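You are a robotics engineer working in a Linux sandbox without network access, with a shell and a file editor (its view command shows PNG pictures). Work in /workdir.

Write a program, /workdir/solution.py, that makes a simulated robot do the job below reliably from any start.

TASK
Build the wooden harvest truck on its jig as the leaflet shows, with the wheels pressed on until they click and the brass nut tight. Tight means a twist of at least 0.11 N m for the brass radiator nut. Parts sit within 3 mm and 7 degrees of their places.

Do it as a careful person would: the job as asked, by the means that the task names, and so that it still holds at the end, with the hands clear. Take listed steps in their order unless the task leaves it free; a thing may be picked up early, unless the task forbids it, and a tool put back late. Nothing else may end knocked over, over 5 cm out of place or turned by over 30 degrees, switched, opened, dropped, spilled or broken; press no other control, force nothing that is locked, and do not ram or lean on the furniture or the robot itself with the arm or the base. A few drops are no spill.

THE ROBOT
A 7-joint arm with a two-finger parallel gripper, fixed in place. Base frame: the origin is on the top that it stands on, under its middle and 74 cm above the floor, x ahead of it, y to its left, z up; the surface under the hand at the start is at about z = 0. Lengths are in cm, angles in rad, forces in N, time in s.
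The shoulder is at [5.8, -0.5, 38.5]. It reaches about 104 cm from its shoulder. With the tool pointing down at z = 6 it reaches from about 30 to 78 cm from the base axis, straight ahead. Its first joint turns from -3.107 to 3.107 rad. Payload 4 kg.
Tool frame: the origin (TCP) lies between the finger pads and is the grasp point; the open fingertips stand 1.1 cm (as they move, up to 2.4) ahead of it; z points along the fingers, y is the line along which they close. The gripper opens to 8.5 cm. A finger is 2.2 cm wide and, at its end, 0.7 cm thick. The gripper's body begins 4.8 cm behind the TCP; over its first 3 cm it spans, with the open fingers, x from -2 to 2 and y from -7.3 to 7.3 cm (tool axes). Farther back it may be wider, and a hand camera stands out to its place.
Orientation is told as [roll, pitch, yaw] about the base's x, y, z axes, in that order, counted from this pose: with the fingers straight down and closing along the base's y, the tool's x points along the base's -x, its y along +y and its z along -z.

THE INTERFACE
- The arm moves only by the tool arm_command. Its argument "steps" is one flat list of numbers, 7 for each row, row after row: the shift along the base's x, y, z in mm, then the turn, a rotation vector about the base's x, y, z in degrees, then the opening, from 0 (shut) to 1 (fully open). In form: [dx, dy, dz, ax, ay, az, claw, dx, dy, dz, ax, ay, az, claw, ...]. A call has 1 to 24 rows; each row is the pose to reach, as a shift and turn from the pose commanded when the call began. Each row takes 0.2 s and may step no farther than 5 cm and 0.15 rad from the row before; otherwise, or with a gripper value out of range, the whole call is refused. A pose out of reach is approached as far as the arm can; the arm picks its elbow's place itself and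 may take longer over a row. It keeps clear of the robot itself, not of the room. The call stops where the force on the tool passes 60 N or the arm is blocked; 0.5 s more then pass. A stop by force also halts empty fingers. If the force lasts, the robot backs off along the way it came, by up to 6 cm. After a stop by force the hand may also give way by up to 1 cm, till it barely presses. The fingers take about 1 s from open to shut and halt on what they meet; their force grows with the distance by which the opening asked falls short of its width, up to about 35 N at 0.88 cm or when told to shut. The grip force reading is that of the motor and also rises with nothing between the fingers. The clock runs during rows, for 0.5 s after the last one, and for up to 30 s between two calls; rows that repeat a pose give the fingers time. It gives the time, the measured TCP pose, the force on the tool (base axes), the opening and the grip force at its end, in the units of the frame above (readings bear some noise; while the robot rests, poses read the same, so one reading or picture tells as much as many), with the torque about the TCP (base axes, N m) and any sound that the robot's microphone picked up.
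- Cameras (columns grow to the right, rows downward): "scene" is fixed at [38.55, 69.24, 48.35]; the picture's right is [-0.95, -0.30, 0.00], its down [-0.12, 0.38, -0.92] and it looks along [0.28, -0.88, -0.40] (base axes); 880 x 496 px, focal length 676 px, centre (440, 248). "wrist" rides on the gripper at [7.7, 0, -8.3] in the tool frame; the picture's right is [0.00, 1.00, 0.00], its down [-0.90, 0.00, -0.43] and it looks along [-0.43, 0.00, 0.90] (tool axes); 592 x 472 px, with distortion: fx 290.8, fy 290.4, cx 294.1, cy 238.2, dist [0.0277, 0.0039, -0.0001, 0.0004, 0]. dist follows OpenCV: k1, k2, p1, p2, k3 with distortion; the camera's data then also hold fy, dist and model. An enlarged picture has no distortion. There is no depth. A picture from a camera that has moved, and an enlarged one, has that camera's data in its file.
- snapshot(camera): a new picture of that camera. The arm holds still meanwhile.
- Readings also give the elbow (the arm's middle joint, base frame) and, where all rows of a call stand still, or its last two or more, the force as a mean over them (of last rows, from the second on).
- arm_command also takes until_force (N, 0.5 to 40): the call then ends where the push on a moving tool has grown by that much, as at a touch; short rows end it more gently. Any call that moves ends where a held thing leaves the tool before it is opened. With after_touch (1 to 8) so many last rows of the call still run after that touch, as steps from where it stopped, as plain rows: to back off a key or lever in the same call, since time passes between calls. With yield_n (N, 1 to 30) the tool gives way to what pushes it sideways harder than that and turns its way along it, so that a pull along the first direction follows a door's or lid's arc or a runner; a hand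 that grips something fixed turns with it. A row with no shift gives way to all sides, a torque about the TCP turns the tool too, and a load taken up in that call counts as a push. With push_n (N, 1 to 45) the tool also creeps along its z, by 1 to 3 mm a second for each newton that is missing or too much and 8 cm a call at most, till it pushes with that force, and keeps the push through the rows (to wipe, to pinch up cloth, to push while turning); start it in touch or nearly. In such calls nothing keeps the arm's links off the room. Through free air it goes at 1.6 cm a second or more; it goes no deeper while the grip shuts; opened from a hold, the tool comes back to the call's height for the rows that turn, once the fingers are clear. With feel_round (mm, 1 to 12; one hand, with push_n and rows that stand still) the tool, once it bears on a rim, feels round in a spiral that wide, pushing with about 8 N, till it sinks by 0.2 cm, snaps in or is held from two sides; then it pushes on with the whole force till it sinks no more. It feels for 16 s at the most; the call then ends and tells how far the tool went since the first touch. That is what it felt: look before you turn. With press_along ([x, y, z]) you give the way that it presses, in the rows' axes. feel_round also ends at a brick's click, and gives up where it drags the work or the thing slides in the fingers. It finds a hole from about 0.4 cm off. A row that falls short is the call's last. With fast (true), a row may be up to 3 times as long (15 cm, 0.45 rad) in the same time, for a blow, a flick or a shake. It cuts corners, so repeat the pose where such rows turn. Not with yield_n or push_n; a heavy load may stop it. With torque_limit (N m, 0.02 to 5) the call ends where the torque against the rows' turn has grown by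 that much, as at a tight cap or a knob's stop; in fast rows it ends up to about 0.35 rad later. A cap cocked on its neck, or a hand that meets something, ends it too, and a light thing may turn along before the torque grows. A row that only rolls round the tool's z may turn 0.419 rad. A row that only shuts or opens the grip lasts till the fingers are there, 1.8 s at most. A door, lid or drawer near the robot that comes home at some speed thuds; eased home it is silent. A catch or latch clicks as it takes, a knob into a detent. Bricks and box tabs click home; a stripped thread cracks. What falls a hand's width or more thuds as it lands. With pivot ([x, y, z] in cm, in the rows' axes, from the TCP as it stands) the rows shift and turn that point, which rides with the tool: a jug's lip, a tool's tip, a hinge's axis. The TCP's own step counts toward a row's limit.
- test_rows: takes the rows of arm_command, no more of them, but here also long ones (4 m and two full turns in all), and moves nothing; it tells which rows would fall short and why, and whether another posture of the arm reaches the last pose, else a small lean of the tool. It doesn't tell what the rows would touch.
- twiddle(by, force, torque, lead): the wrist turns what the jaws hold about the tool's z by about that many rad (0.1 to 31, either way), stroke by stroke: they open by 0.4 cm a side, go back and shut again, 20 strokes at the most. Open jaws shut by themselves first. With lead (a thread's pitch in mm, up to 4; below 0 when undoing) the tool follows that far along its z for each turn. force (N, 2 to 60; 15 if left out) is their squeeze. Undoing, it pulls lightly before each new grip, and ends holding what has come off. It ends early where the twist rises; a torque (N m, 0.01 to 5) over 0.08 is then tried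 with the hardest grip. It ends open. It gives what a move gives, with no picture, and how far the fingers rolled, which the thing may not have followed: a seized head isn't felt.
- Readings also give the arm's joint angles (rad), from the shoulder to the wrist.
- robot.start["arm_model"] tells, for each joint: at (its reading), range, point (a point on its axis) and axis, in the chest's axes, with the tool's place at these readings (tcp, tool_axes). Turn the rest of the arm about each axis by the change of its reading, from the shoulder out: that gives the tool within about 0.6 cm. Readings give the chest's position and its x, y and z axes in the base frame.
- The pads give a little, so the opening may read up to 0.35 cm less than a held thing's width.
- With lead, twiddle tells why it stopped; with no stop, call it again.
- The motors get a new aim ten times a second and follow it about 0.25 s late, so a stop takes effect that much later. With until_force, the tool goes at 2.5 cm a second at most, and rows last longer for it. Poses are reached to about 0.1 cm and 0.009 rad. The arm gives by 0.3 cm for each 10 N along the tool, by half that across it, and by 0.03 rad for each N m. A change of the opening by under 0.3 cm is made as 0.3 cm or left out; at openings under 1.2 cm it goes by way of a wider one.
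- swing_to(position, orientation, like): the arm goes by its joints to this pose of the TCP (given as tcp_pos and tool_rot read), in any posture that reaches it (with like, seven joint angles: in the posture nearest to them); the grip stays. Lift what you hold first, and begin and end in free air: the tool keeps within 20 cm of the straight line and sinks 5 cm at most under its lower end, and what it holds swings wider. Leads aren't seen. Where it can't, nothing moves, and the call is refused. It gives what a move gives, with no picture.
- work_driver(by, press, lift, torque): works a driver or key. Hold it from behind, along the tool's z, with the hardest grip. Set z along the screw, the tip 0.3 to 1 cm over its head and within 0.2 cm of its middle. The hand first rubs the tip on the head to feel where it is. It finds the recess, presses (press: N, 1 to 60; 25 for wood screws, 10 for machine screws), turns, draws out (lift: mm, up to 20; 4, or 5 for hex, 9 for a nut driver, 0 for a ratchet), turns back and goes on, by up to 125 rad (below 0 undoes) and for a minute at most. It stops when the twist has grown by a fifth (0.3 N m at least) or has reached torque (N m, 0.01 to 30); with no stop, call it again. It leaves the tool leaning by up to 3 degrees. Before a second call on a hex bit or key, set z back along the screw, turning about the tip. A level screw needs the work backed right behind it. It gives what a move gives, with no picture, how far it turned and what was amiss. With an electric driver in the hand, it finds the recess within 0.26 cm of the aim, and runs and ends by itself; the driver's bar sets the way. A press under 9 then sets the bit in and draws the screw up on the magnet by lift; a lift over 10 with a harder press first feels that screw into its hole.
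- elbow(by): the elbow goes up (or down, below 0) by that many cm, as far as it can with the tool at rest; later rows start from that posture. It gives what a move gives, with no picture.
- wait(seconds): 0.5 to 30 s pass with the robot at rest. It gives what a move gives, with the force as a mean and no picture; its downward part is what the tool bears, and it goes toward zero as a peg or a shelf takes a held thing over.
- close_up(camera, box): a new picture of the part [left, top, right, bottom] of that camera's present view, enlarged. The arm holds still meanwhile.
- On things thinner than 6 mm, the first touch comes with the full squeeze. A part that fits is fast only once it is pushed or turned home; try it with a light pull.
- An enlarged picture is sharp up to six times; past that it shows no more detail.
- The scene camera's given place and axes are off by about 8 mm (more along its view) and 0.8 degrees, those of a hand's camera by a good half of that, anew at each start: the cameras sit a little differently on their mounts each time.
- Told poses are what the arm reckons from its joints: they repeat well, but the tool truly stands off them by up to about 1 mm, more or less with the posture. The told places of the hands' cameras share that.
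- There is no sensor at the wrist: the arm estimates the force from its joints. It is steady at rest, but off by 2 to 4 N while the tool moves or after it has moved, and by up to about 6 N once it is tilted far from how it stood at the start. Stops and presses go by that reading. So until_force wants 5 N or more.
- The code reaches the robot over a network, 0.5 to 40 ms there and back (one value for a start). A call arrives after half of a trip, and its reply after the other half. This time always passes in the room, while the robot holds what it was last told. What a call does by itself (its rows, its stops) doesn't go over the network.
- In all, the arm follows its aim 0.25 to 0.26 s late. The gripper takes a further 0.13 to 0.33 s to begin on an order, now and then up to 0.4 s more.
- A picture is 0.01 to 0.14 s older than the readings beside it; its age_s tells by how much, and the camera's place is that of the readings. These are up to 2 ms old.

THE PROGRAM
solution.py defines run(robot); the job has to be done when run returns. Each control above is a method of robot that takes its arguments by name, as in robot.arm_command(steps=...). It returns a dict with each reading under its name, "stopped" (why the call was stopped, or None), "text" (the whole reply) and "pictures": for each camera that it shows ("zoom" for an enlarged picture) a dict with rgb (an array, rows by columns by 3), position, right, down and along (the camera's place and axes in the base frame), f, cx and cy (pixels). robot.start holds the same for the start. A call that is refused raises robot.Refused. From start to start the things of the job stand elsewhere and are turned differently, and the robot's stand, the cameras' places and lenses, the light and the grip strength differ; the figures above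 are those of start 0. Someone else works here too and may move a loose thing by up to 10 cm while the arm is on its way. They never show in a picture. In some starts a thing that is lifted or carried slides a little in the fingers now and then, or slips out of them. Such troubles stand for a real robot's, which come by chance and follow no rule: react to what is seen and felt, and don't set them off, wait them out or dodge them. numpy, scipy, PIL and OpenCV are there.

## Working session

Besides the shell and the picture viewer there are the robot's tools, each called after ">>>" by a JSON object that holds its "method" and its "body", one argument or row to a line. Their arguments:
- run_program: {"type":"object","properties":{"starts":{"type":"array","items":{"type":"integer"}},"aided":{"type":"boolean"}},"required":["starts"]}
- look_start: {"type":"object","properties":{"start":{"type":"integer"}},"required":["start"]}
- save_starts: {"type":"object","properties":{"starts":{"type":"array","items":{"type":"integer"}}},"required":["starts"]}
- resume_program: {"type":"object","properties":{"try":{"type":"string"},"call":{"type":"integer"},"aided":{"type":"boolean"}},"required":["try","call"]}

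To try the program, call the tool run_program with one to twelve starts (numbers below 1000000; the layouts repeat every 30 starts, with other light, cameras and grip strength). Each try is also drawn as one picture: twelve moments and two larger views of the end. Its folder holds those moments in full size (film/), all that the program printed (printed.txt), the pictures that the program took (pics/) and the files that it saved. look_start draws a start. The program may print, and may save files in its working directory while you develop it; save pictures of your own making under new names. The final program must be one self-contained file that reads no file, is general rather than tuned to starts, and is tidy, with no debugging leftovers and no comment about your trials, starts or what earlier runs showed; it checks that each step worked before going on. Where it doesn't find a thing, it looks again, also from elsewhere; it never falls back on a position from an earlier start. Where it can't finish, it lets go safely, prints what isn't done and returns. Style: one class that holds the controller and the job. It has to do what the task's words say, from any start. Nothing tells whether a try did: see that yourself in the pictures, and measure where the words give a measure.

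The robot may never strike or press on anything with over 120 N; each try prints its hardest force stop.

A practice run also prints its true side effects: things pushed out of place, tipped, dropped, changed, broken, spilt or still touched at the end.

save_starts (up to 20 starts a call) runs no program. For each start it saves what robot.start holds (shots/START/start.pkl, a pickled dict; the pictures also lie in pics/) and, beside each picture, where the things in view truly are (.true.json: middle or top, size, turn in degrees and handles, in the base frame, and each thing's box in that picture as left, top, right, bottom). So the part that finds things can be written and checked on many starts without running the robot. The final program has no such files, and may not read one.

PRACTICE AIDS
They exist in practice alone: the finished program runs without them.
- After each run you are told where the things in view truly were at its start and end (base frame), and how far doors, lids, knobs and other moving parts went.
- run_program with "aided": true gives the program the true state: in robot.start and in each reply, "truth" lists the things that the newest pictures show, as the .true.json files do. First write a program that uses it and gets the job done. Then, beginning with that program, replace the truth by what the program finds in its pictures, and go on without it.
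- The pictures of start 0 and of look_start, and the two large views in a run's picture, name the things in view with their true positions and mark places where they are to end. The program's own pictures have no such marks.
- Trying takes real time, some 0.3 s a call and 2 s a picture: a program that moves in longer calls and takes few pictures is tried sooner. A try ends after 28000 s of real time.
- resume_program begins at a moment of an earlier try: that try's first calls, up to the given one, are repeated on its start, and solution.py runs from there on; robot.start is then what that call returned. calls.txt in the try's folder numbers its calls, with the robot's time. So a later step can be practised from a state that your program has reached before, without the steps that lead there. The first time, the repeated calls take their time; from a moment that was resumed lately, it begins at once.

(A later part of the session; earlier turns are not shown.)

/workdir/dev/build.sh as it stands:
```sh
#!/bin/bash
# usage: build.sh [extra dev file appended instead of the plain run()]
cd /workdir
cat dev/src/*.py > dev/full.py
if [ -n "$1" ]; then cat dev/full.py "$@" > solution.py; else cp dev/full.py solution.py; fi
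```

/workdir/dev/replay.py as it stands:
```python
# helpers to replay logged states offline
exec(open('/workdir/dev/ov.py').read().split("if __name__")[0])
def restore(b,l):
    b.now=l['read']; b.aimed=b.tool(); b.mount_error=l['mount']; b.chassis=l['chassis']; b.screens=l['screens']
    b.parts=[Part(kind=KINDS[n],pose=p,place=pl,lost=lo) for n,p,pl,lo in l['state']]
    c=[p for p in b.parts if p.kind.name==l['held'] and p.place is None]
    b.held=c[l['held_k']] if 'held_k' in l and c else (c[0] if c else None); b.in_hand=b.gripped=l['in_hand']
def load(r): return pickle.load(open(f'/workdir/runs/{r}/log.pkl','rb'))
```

```bash
cd /workdir && cat dev/src/60_job.py; cat dev/diag.py; cat dev/ed.py
```

```text
    # Handling parts.

    def close_look(self, thing, pose):
        return self.look(apply(pose, thing.middle), 3 + 1.2 * thing.size.max())

    def lean(self):
        """The angle about the tool's y from its z to the way down."""
        return np.arctan2(*-self.tool()[2, [0, 2]])

    def grasp(self, plan):
        """Closes the fingers on a part with the planned grip."""
        part, thing = plan.part, plan.part.kind
        grip = inv(part.pose) @ plan.take
        self.open(plan.width + SPARE)
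        self.travel(plan.take @ flat(z=-7))
        for back in (2.5, 0):
            guesses = [shifted(part.pose, (x, y, 0)) for x, y in product((0, -0.4, 0.4) if back else (0,), repeat=2)]
            pose, quality = self.refit([self.close_look(thing, part.pose)], thing, guesses, ON_TABLE, solids=self.cover(part))
            if quality < 0.55:
                part.lost = True
                raise Setback(f'the {thing.name} is not where it was')
            part.pose = pose
            self.move(pose @ grip @ flat(z=-back), 0.4 + back, until_force=8)
        self.open(0)
        if abs(self.opening() - plan.width) > 0.4 or self.opening() < 0.15:
            self.open(plan.width + SPARE)
            part.lost = True
            raise Setback(f'the {thing.name} was not gripped')
        self.held, self.width, self.leant = part, max(plan.width, self.opening()), self.lean()
        self.gripped = self.in_hand = shifted(inv(grip), (inv(self.tool()) @ part.pose - inv(grip))[:3, 3] * [1, 0, 1])

    def lift(self):
        self.move(shifted(self.aimed, 1.5 * UP), 0.3)
        self.move(self.above(self.aimed))
        self.inspect()

    def inspect(self):
        """Measures how the held part sits in the fingers, in which it may have slid down or turned."""
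        thing, tool, lean = self.held.kind, self.tool(), self.lean()
        views, solids = [self.close_look(thing, tool @ self.in_hand)], self.cover(self.held)
        before, pads = tool @ self.gripped, flat(z=fingertip(self.opening()) - 0.7)
        pose, best = self.fit(views, thing, before, GRIPPED, 0.25, tool, solids)
        best += 0.07 - 0.8 * max(np.abs(apply(pose - before, thing.skin)).max() - 0.1, 0)
        moves = [(down, 0) for down in (0.3, 0.6, 0.9, 1.2, -0.3)] + list(product((0, 0.5), (-0.06, 0.06, -0.2, 0.2)))
        for angle, (down, turn) in product(np.linspace(lean, self.leant, 1 + int(abs(lean - self.leant) / 0.2)), moves):
            if best < 0.95:
                axes = tool @ pads @ about(1, angle)
                slid, score = self.fit(views, thing, axes @ flat(z=down) @ about(1, turn) @ inv(axes) @ before, SLID, 0.25, axes, solids)
                score -= norm(turn_between(before, slid))
                if score > max(best, 0.5):
                    pose, best, self.gripped = slid, score, inv(tool) @ slid
        if best > 0.5:
            self.in_hand, self.leant = inv(tool) @ pose, lean
        return best > 0.5

    def truck_in(self, view, last):
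        """The pose of the chassis as the camera has it in this view, or the last one if the view shows too little."""
        fitted = [part for part in self.parts if part.place is not None]
        truck = assembly(CHASSIS, [(part.kind, part.place) for part in fitted])
        held = placed(self.tool() @ self.in_hand, grown(self.held.kind.solids, 0.1)) if self.held else []
        pose, quality = self.fit([view], truck, self.chassis, NEARLY, 0.25, self.chassis, held)
        if quality < 0.25 and self.match(view, truck, last, 0.06, held).count > 100:
            raise Setback('the truck is not where it was')
        if quality < 0.45:
            return last
        shift = inv(self.chassis) @ pose
        self.chassis = self.chassis @ flat(*shift[:2, 3] / 2, 0, heading(shift) / 2)
        for part in fitted:
            part.pose = self.chassis @ part.place
        return pose

    def line_up(self, place, offset):
        """Brings the held part to an offset from its place; gives that place as the camera has it."""
        truck = self.chassis
        for _ in range(5):
            if not self.inspect():
                break
            truck = self.truck_in(self.look(), truck)
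            hover = shifted(truck @ place @ inv(self.in_hand), offset)
            miss = np.abs(apply((hover - self.aimed) @ self.in_hand, self.held.kind.skin)).max()
            self.move(hover, 1.0, until_force=8)
            if miss < 0.3:
                return truck @ place
        raise Setback('the part in the hand could not be lined up')

    def push(self, pose, force=6):
        """Takes the tool slowly to a pose, or as far as it gets with this force."""
        way = (pose - self.aimed)[:3, 3]
        for left in np.arange(norm(way) // 2.4, -1, -1):
            if self.feel(shifted(pose, -2.4 * left * way / max(norm(way), 2.4)), 0.1, until_force=force):
                break

    def lower(self, goal, slack, force=6):
        """Lowers the held part toward a goal, as far as the fingers have room."""
        stops = shifted(goal @ inv(self.in_hand), np.outer(np.linspace(-0.1, slack, 8), UP))
        gaps = hand_gap(stops, hand_balls(self.width + RELEASE), self.obstacles())
        self.push(stops[np.minimum(gaps, 0.1).argmax()], force)

    def height_over(self, goal):
        return (self.tool() @ self.in_hand - goal)[2, 3]

    def press_wheel(self, goal):
        """Slides the held wheel onto its axle and presses on, by small steps, just till it clicks."""
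        home, at_rest = goal @ inv(self.in_hand), np.array(self.now['wrist_force'])
        way = -goal[:3, :3] @ WHEEL.entry / norm(WHEEL.entry)
        for depth in np.arange(max((self.aimed - home)[:3, 3] @ way, -0.2), 0.45, 0.06):
            stopped = self.feel(shifted(home, depth * way), 0.1, until_force=8)
            self.held.fast = 'snap' in self.now['text']
            if self.held.fast or stopped or (at_rest - self.now['wrist_force']) @ way > 11:
                break
        return self.held.fast

    def twist(self, angle, torque):
        """Screws the nut on by an angle or until the twist has risen to a torque; tells what stopped it."""
        stopped = self.call('twiddle', by=angle, force=15, torque=torque, lead=1.0)
        self.aimed, self.claw = self.tool(), self.opening() / FULL_OPENING
        return stopped or ''

    def screw_nut(self, goal):
        """Sets the held nut on its thread and turns it until it is tight; tells whether it took the thread.

        The torque is known only roughly, so the nut has to stop a fresh turn at once, and then gets a firmer one.
        """
        nut, height = self.held, min(THREAD - 0.3, self.height_over(goal) - 0.1)
        self.feel(shifted(goal @ inv(self.in_hand), height * UP), 0.04, until_force=6)
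        if self.height_over(goal) > THREAD + 0.15:
            return False
        for _ in range(7):
            stopped = self.twist(30, TIGHT)
            if stopped and 'torque asked for' not in stopped:
                break
            nut.fast = bool(stopped) and self.now['fingers rolled'] < 1
            self.feel(shifted(self.aimed, ((goal - self.aimed)[2, 3] + fingertip(self.width) + 0.5) * UP))
            if nut.fast:
                self.twist(0.6, FIRM)
                break
        return True

    def feel_round(self, radius):
        """Lets the held part feel for a hole, in a spiral of this many mm."""
        self.call('arm_command', steps=[0] * 21, push_n=7, feel_round=radius, press_along=[0, 0, -1])
        self.aimed = self.tool()
        self.inspect()

    def set_on_pins(self, goal):
        """Lowers the held part onto its pins, feeling round where it catches; tells whether it is on them."""
        part, slack = self.held, self.held.kind.slack

        def caught():
            return self.engaged(part, goal) and self.height_over(goal) > slack + 0.15

        self.lower(goal, slack, 12 if self.engaged(part, goal) else 6)
        self.inspect()
        if caught():
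            self.lower(goal, slack, 12)
        if not self.engaged(part, goal):
            self.feel_round(4)
        if caught():
            self.feel_round(2)
        return self.engaged(part, goal)

    def insert(self, goal):
        """Carries the held part to its place on the truck, seats it, lets go and checks it."""
        part, thing, place = self.held, self.held.kind, inv(self.chassis) @ goal
        offset = goal[:3, :3] @ thing.entry * (1 + 0.35 / norm(thing.entry))
        seat = self.press_wheel if thing is WHEEL else self.screw_nut if thing is NUT else self.set_on_pins
        if self.engaged(part, goal):
            seat(goal)
        else:
            self.travel(self.above(shifted(goal @ inv(self.in_hand), offset)))
            for _ in range(4):
                seen = self.line_up(place, offset)
                if seat(seen):
                    break
                self.move(shifted(seen @ inv(self.in_hand), offset), 0.3)
            else:
                raise Setback(f'the {thing.name} does not go in')
        self.let_go(goal)
        view = self.look()
        seen = self.truck_in(view, self.chassis) @ place
        guesses = [shifted(seen, height * UP) for height in np.arange(0, thing.slack + 0.3, 0.3)]
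        pose, quality = self.refit([view], thing, guesses, SEATED, reach=0.25, solids=self.cover(part))
        part.pose, part.lost = self.chassis @ place, quality < 0.45 or not self.is_home(part, pose, seen)

    def is_home(self, part, pose, goal):
        """Whether a part at a pose is done with."""
        return np.abs(self.misses(part.kind, pose, goal)).max() < 0.25 and (part.fast or part.kind.slack > 0)

    def put_down(self, goal):
        """Sets the held part on the table."""
        self.travel(self.above(goal @ inv(self.in_hand)))
        self.inspect()
        self.move(shifted(goal @ inv(self.in_hand), 0.8 * UP), 1.0, until_force=8)
        self.lower(goal, TABLE_SLACK)
        self.let_go(goal)

    def drag(self, plan):
        """Presses the shut fingertips on a part and draws it along the table."""
        self.open(0)
        self.travel(plan.take @ flat(z=-5))
        self.move(shifted(plan.take, 1.2 * UP), 1.0, until_force=8)
        plan.part.pose, plan.part.lost = shifted(plan.part.pose, plan.by), True
        self.push(shifted(plan.take, -0.3 * UP))
        self.feel(shifted(self.aimed, plan.by), 0.3, push_n=7, press_along=[0, 0, -1])
        self.move(self.aimed @ flat(z=-5), 1.0)

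    def let_go(self, pose):
        self.open(self.width + RELEASE)
        self.held.pose, self.held = pose, None
        self.move(self.aimed @ flat(z=-7), 0.7)

    # The job.

    def recover(self, plan):
        """Gets back into free air after a setback, and takes note of a part that has left the hand or a move that has failed."""
        self.call('wait', seconds=1)
        part = self.held
        if part and (abs(self.opening() - self.width) > 0.45 or self.opening() < 0.15):
            part.pose, part.lost, self.held = self.tool() @ self.in_hand, True, None
        elif plan:
            self.failed.append(plan.goal @ inv(self.in_hand) if part else plan.take)
            if part and plan.fitting and self.engaged(part, plan.goal):
                part.lost = True
                self.let_go(self.tool() @ self.in_hand)
        if not self.held and self.room(np.array([self.now['joint angles']]))[0] < 2:
            self.feel(self.aimed @ flat(z=-4), 1.0, until_force=10)
        self.feel(self.above(self.aimed), 1.0, until_force=10)

    def carry_out(self, plan, goal):
        """Takes up the part of a plan or, if it is in the hand, brings it to the plan's end."""
        if plan.goal is None:
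            self.drag(plan)
        elif plan.part is not self.held:
            self.grasp(plan)
            if not (plan.fitting and self.engaged(plan.part, goal)):
                self.lift()
        elif plan.fitting:
            self.gripped, self.in_hand = (pose @ inv(plan.goal) @ goal for pose in (self.gripped, self.in_hand))
            plan.goal = goal
            self.insert(goal)
        else:
            self.put_down(plan.goal)

    def install(self, thing, place):
        """Gets a part of a kind to its place on the truck."""
        self.failed, reviewed = [], 0
        for _ in range(40):
            goal, plan = self.chassis @ place, None
            try:
                if not self.held and len(self.failed) >= reviewed + 2:
                    reviewed = len(self.failed)
                    self.review()
                for part in self.loose():
                    if part.lost and not self.held:
                        self.search(part)
                    if part.kind is thing and part is not self.held and not part.lost and self.is_home(part, part.pose, goal):
                        part.place = place
                        return
                if self.held or not any(part.lost for part in self.loose()):
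                    plan = self.next_move(thing, goal)
                    if plan:
                        self.carry_out(plan, goal)
                    elif self.failed:
                        self.failed, reviewed = [], 0
                    else:
                        break
            except Setback as setback:
                print(f'{thing.name}: {str(setback).splitlines()[0]}')
                with suppress(Setback):
                    self.recover(plan)
        raise Impasse(f'the {thing.name} could not be fitted')

    def retire(self):
        """Sets down what is in the hand and takes the hand clear."""
        with suppress(Setback):
            plan = self.held and self.put_aside(self.held)
            if plan:
                self.put_down(plan.goal)
        with suppress(Setback):
            if self.held:
                self.push(shifted(self.aimed, -self.aimed[2, 3] * UP))
                self.let_go(self.tool() @ self.in_hand)
            self.feel(shifted(self.aimed, 10 * UP), until_force=10)

    def build(self):
        """Does the steps of the leaflet in their order, or tells which are left."""
        steps = list(STEPS)
        try:
            self.take_stock()
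            while steps:
                self.install(*steps[0])
                del steps[0]
            print('The truck is built.')
        except (Setback, Impasse) as reason:
            print(f'Stopped: {reason}. Not fitted:', ', '.join(thing.name for thing, _ in steps))
        self.retire()


def run(robot):
    TruckBuilder(robot).build()

import time, pickle, os, traceback
np.set_printoptions(precision=2,suppress=True,linewidth=170)
def _sh(P): return '%.2f %.2f %.2f|%.1f %.1f %.1f'%(*P[:3,3],*np.degrees(Rotation.from_matrix(P[:3,:3]).as_rotvec()))
def _up(P):
    v=P[2,:3]; k=np.abs(v).argmax(); return ('+' if v[k]>0 else '-')+'xyz'[k]+'%.0f'%np.degrees(np.arccos(min(1,abs(v[k]))))
class Dev(TruckBuilder):
    log=[]; tag=''; n=0; F=open('diag.txt','w')
    def say(self,*a): print(f'[{self.n} {self.now["time"]:.0f}]',*a,file=self.F,flush=True)
    def view_of(self,pic):
        v=super().view_of(pic); self.n+=1
        self.log.append(dict(tag=self.tag,n=self.n,pic=pic,read={k:x for k,x in self.now.items() if k not in('pictures',)},mount=self.mount_error,chassis=self.chassis,fits=[],
            state=[(p.kind.name,p.pose,p.place,p.lost) for p in self.parts],screens=self.screens,held=self.held and self.held.kind.name,held_k=self.held and [p for p in self.parts if p.kind is self.held.kind and p.place is None].index(self.held),in_hand=self.in_hand,width=self.width)); v.entry=self.log[-1]; return v
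    def call(self,c,**a):
        st=super().call(c,**a); r=self.now; self.n+=1
        extra=[l[:70] if 'stopped in' in l else l for k,l in enumerate(r['text'].split('\n')) if ('heard' in l or 'stopped' in l or 'reach' in l or (c=='twiddle' and k>11)) and 'joints allow' not in l]
        if extra or self.loud: self.say('   ',c,np.array(r['tcp_pos']),'F',np.array(r['wrist_force']),'op',r['opening'],' / '.join(extra)[:600],'|',st if c=='twiddle' else '')
        return st
    loud=False; depth=0
    def search(self,part):
        try: return super().search(part)
        finally:
            for t in self.now.get('truth',[]):
                if t['name'].endswith(part.kind.name.split()[-1]): self.say('  TRUTH',t['name'],t['centre'],'yaw',t['yaw'],'tilt',t['tilt'],t['foot_top_z'])
    def posed(self,views,thing,spot,last,known):
        t=time.time(); self.depth+=1; p,q=super().posed(views,thing,spot,last,known); self.depth-=1
        self.say('  posed',len(self.log)-1,len(views),'views',thing.name,'spot',spot,p is not None and ('at',apply(p,thing.middle),'on truck',apply(inv(self.chassis)@p,thing.middle),_up(p)),'q %.2f'%q,'%.0fs'%(time.time()-t))
        for v in views if p is not None else (): v.entry['fits'].append((thing.name,p,p,q))
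        return p,q
    def next_move(self,thing,goal):
        t=time.time(); plan=super().next_move(thing,goal)
        if time.time()-t>10 or not plan: self.say('  planned',thing.name,bool(plan),'%.0fs'%(time.time()-t))
        if not plan: self.look()
        return plan
    def is_home(self,part,pose,goal):
        m=np.abs(self.misses(part.kind,pose,goal)).max(0); r=super().is_home(part,pose,goal)
        if 1e-3<m.max()<1.5 and pose is not part.pose or (m.max()<1.5 and not r): self.say('  MISS',part.kind.name,m,r)
        return r
    def fit(self,views,thing,pose,*a,**k):
        p,q=super().fit(views,thing,pose,*a,**k)
        if not self.depth: self.note(views,thing,pose,p,q)
        return p,q
    def inspect(self):
        old=self.in_hand; self.depth+=1; ok=super().inspect(); self.depth-=1; th=self.held.kind
        self.say('  inspect',len(self.log)-1,th.name,apply(self.in_hand-old,th.middle),np.degrees(turn_between(old,self.in_hand)).round(1),'' if ok else 'UNSEEN')
        self.log[-1]['fits'].append((th.name,self.tool()@old,self.tool()@self.in_hand,float(ok))); return ok
    def note(self,views,thing,pose,p,q):
        ax=self.chassis if thing.name=='chassis' and self.chassis is not None else self.tool()
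        d=ax[:3,:3].T@(apply(p,thing.middle)-apply(pose,thing.middle)); r=np.degrees(ax[:3,:3].T@turn_between(pose,p))
        self.say('  fit',len(self.log)-1,thing.name,d,r.round(1),'q %.2f'%q); views[-1].entry['fits'].append((thing.name,pose,p,q))
    def refit(self,views,thing,guesses,*a,**k):
        self.depth+=1; p,q=super().refit(views,thing,guesses,*a,**k); self.depth-=1
        if not self.depth: self.note(views,thing,guesses[len(guesses)//2],p,q)
        return p,q
    def find(self,view,thing,*a,**k):
        self.depth+=1; p,q=super().find(view,thing,*a,**k); self.depth-=1
        if q>0.3: self.say('  find',len(self.log)-1,thing.name,_sh(p),'%.2f'%q)
        return p,q
_print=print
def print(*a,**k):
    if 'file' not in k and a and a[0] in ('PROUD','MISS'): k['file']=Dev.F
    _print(*a,**k)
def _wrap(name,loud=False):
    def f(self,*a,**k):
        old=self.tag,self.loud; nm=[getattr(getattr(getattr(x,'part',x),'kind',x),'name','') for x in a]
        self.tag=name+' '+' '.join(n for n in nm if n); self.loud=loud
        pl=[x for x in a if hasattr(x,'width') and name=='grasp']
        if name in ('insert','put_down'): self.tag+=self.held.kind.name+' up '+_up(a[0])+' tilt %.0f'%np.degrees(np.arccos(min(1,-(a[0]@inv(self.in_hand))[2,2])))
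        self.say(self.tag,*(['cost %.1f w %.1f tilt %.0f from %s to %s'%(pl[0].cost,pl[0].width,np.degrees(np.arccos(min(1,-pl[0].take[2,2]))),_up(pl[0].part.pose),'FIT' if pl[0].fitting else _up(pl[0].goal))] if pl else []), *(['home',a[0][:3,3]] if loud and len(a) and np.shape(a[0])==(4,4) else []))
        try: return getattr(TruckBuilder,name)(self,*a,**k)
        except Setback as e:
            self.say('SETBACK in',name,str(e)[:90],'at',self.now['tcp_pos'],'op',self.now['opening']); raise
        finally: self.tag,self.loud=old
    setattr(Dev,name,f)
for _n in 'calibrate grasp insert recover put_down study review'.split():
    if hasattr(TruckBuilder,_n): _wrap(_n)
for _n in 'set_on_pins press_wheel screw_nut drag'.split(): _wrap(_n,True)
_inst=Dev.install
def _install0(d,thing,place):
    d.say('=====',thing.name)
    try: return _inst(d,thing,place)
    finally: pickle.dump(d.log,open('log.pkl','wb'))
Dev.install=_install0
def run(robot):
    d=Dev(robot); t=time.time()
    try: d.build()
    finally:
        pickle.dump(d.log,open('log.pkl','wb')); d.say('END real %.0f s'%(time.time()-t), 'chassis',d.chassis is not None and _sh(d.chassis))
def sub(f,a,b,n=1):
    import glob
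    f=glob.glob(f'/workdir/dev/src/{f}*')[0] if not f.endswith('.py') else f
    s=open(f).read(); assert s.count(a)>=1,(f,a); open(f,'w').write(s.replace(a,b) if n==0 else s.replace(a,b,n))
def cut(f,a,z,b):
    """replace from the start of a up to (not including) z"""
    import glob
    f=glob.glob(f'/workdir/dev/src/{f}*')[0]
    s=open(f).read(); i=s.index(a); j=len(s) if z is None else s.index(z,i+1); open(f,'w').write(s[:i]+b+s[j:])
```

```bash
cd /workdir && sed -n 60,90p dev/src/20_parts.py; awk 'length>120 {print substr(FILENAME,9,2)":"FNR":"length}' dev/src/*.py | tr '\n' ' '; cat dev/plan_test.py; cat dev/posed_test.py; cat dev/odd.sh
```

```text
    width, found = high[1] - low[1], []
    for tilt in np.arange(24) * pi / 12 if width < FULL_OPENING - 0.4 else ():
        hand = flat(*(low + high) / 2) @ about(1, tilt)
        x, _, z = apply(inv(hand), face).T
        floors = [(hand[axis, :3] * side, apply(inv(hand), skin)) for axis, side in product((0, 2), (1, -1))]
        for aside in np.linspace(x.min() - 0.7, x.max() + 0.7, 9)[1:-1] if np.ptp(x) > 3 else np.linspace(x.min() - 0.8, x.max() + 0.8, 7):
            near = z[np.abs(x - aside) < 0.9].min()
            depths = [near + bite for bite in (0.5, 1.0, 1.8)]
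            depths += [((points @ down).max() - 0.12 - aside * down[0] - 1.1 * abs(down[0])) / down[2] for down, points in floors if down[2] > 0.4]
            for depth in depths:
                bite = np.minimum(1.1 - np.abs(x - aside), depth - z)
                if bite.max() > 0.2 and depth - near < 3.5:
                    lever = np.hypot(x[bite > 0].mean(), z[bite > 0].mean())
                    cost = MAKESHIFT + 4 * max(0.7 - bite.max(), 0) + 0.4 * lever
                    found += [(axes @ hand @ flat(aside, 0, depth - fingertip(width), yaw), width, cost) for yaw in yaws]
    return found


def kind(name, colours, outlines, solids, symmetries=ONCE, entry=(0, 0, 0), slack=0.0, holds=(), clarity=1.0):
    """A kind of thing; its first outline is its main body.

    The skin is a set of its outermost points, and the core the same for the main body alone.
    Entry leads from its place on the truck to where it is just clear of its pins; from slack above
    that place it slides home by itself. Spin is the axis of a round thing, and the rests are the
    ways in which it can lie on the table. Clarity is the share of its outlines that shows as edges.
    """
    spin = np.sign(turn_between(*symmetries[:2]).round(3)) * (len(symmetries) > 2) if len(symmetries) > 1 else np.zeros(3)
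    hull, whole = outlines[0][0], np.concatenate([points for points, _ in outlines])
    skin, core = (points[np.unique((points @ rounded([(0, 0, 0)], 1).T).argmax(0))] for points in (whole, hull))
    middle, rests = (hull.min(0) + hull.max(0)) / 2, []
    for turn in (np.eye(4), *about(0, [pi / 2, -pi / 2]), *about(1, [pi / 2, -pi / 2]), about(0, pi)):
20:65:139 20:68:147 20:74:121 20:86:122 20:160:122 20:169:124 20:171:129 20:183:123 30:166:125 40:7:133 40:19:123 40:80:127 40:86:136 40:93:122 45:30:121 45:50:133 45:61:140 45:92:128 45:115:125 45:116:128 45:119:123 45:132:127 45:164:131 45:188:121 47:3:125 47:20:134 47:37:139 47:68:125 47:76:149 47:83:125 47:103:139 50:5:131 50:9:126 50:18:130 50:37:134 50:39:136 50:41:130 50:48:121 50:59:128 50:75:139 50:79:121 50:112:134 50:116:133 50:120:125 50:135:137 50:144:122 50:162:126 50:163:144 60:18:126 60:48:137 60:215:129 60:256:126 import sys,time,pickle; sys.path.insert(0,'/workdir/dev')
exec(open('/workdir/dev/full.py').read())
from lay import things,short
exec(open('/workdir/dev/truthworld.py').read())
np.set_printoptions(precision=2,suppress=True,linewidth=160)
for s in eval(sys.argv[1]):
    T=things(s)
    if s==2: T.append(dict(name='chassis',centre=[53.1,-12,5.6],yaw=180))
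    if not any('chassis' in t['name'] for t in T): continue
    R=SimpleNamespace(start=pickle.load(open(f'/workdir/shots/{s}/start.pkl','rb')))
    b=TruckBuilder(R); world_from_truth(b,T); out=[]; t0=time.time()
    for kd,pl in STEPS:
        c=[p for p in b.parts if p.kind is kd and p.place is None]
        if not c: out.append(kd.name+':missing'); continue
        g=b.chassis@pl
        for i in range(5):
            plan=b.next_move(kd,g); last=plan and plan.fitting
            if plan is None: out.append(kd.name.upper()+':NONE'); c[0].pose=g; c[0].place=pl; break
            if not last or plan.cost>4: out.append(f"{'' if last else '>'}{plan.part.kind.name[:4]}:{plan.cost:.1f}/{np.degrees(np.arccos(-plan.take[2,2])):.0f}/{np.degrees(np.arccos(min(1,-(plan.goal@inv(plan.part.pose)@plan.take)[2,2]))):.0f}")
            plan.part.pose=plan.goal
            if last: plan.part.place=pl; break
    print(s,f'{time.time()-t0:.1f}s',' '.join(out))
# usage: posed_test.py RUN... : redoes each logged 'posed' call
exec(open('/workdir/dev/replay.py').read())
import re
from multiprocessing import Pool
def up(P):
    v=P[2,:3]; k=np.abs(v).argmax(); return ('+' if v[k]>0 else '-')+'xyz'[k]+'%.0f'%np.degrees(np.arccos(min(1,abs(v[k]))))
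def one(job):
    run,i,n,name,spot,old=job; L=load(run); b=builder(); vs=[lview(b,L[k]) for k in range(i-n+1,i+1)]
    restore(b,L[i]); b.held=None; th=KINDS[name]; part=[p for p in b.parts if p.kind is th and p.lost]
    if not part: return None
    t=time.time(); p,q=b.posed(vs,th,spot,part[0].pose,b.cover())
    return f"{run} {i} {name} old {old} new "+('None' if p is None else f"{apply(inv(b.chassis)@p,th.middle).round(1)} {up(p)} {q:.2f}")+' %.0fs'%(time.time()-t)
jobs=[]
for run in sys.argv[1:]:
    for l in open(f'/workdir/runs/{run}/diag.txt'):
        m=re.search(r'posed (\d+) (\d) views (.*) spot \[(.*?)\] (.*) q (\S+)',l)
        if m and int(m[1])<100+100*(run!='027_start5'):
            o=re.search(r"truck', array\((.*?)\), '(.*?)'",m[5])
            jobs.append((run,int(m[1]),int(m[2]),m[3],np.array(m[4].split(),float),(o[1].replace(' ','')+o[2] if o else 'None')+' '+m[6]))
with Pool(4) as P:
    for r in P.imap(one,jobs):
        if r: print(r,flush=True)
# usage: odd.sh BATCH : unusual events of each run
for r in /workdir/runs/$1_start*; do echo "== ${r##*/} $(grep -c 'put_down' $r/diag.txt) put-downs, $(grep END $r/diag.txt | cut -d' ' -f4-6)"
grep "SETBACK in [a-z_]* \|posed\|MISS.*False\|UNSEEN\|planned\|review\|drag \|thud\|falls short\|cost [0-9][0-9]\.\|grasp.*cost [6-9]" $r/diag.txt | sed "s/array(//g; s/)//g; s/; the commanded pos[a-z ]*//; s/('at', \[[^]]*\], //; s/spot \[[^]]*\]//; s/  */ /g" | cut -c1-${2:-130} | head -${3:-14}; done
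```

```bash
cd /workdir && dev/build.sh && cp dev/full.py dev/full_v6.py && (time python dev/plan_test.py "range(20)" > /tmp/plan_before.txt) 2>&1 | grep real; cat /tmp/plan_before.txt | cut -c1-150; (time python dev/posed_test.py 032_start32 032_start33 032_start35 032_start38 032_start40 032_start43 > /tmp/posed_before.txt) 2>&1 | grep real; cat /tmp/posed_before.txt
```

```text
real	4m28.486s
0 12.1s 
2 15.4s >hood:3.1/40/40 >nut:1.3/16/16
3 12.8s 
4 11.2s >nut:1.3/16/16
5 12.7s >nut:0.2/0/0
6 17.0s >hood:0.8/8/8
7 12.7s 
8 74.2s >oran:0.0/0/0 >gril:7.2/45/45 >gril:7.8/45/45 >side:4.3/48/138 side:5.7/66/24 tail:6.1/30/30
9 19.5s >hood:0.1/0/0 >nut:0.2/0/0
10 15.1s >bale:0.2/0/0 cab:10.6/60/60 >hood:1.4/8/8
12 14.7s >bale:0.2/0/0 >oran:3.1/40/40
13 9.8s >nut:2.0/24/24
14 10.6s 
17 17.5s >hood:2.3/32/32 >nut:0.8/8/8
19 11.8s 
real	0m40.619s
032_start32 85 hood old [-6.83,-0.11,4.78]+z11 0.94 new [-6.8 -0.1  4.8] +z11 0.94 32s
032_start38 69 grille old [-36.48,-0.64,-3.8]-y0 0.84 new [-36.5  -0.6  -3.8] -y0 0.85 23s
032_start38 74 grille old [-42.38,7.32,-3.69]-y9 0.68 new [-42.4   7.3  -3.7] -y9 0.69 18s
032_start38 142 side old [-19.14,-15.12,-3.74]-y4 0.88 new [-19.1 -15.1  -3.7] +y3 0.88 25s
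032_start38 159 side old [6.41,-2.48,1.44]+z0 0.86 new [ 6.4 -2.5  1.4] +z0 0.86 20s
```

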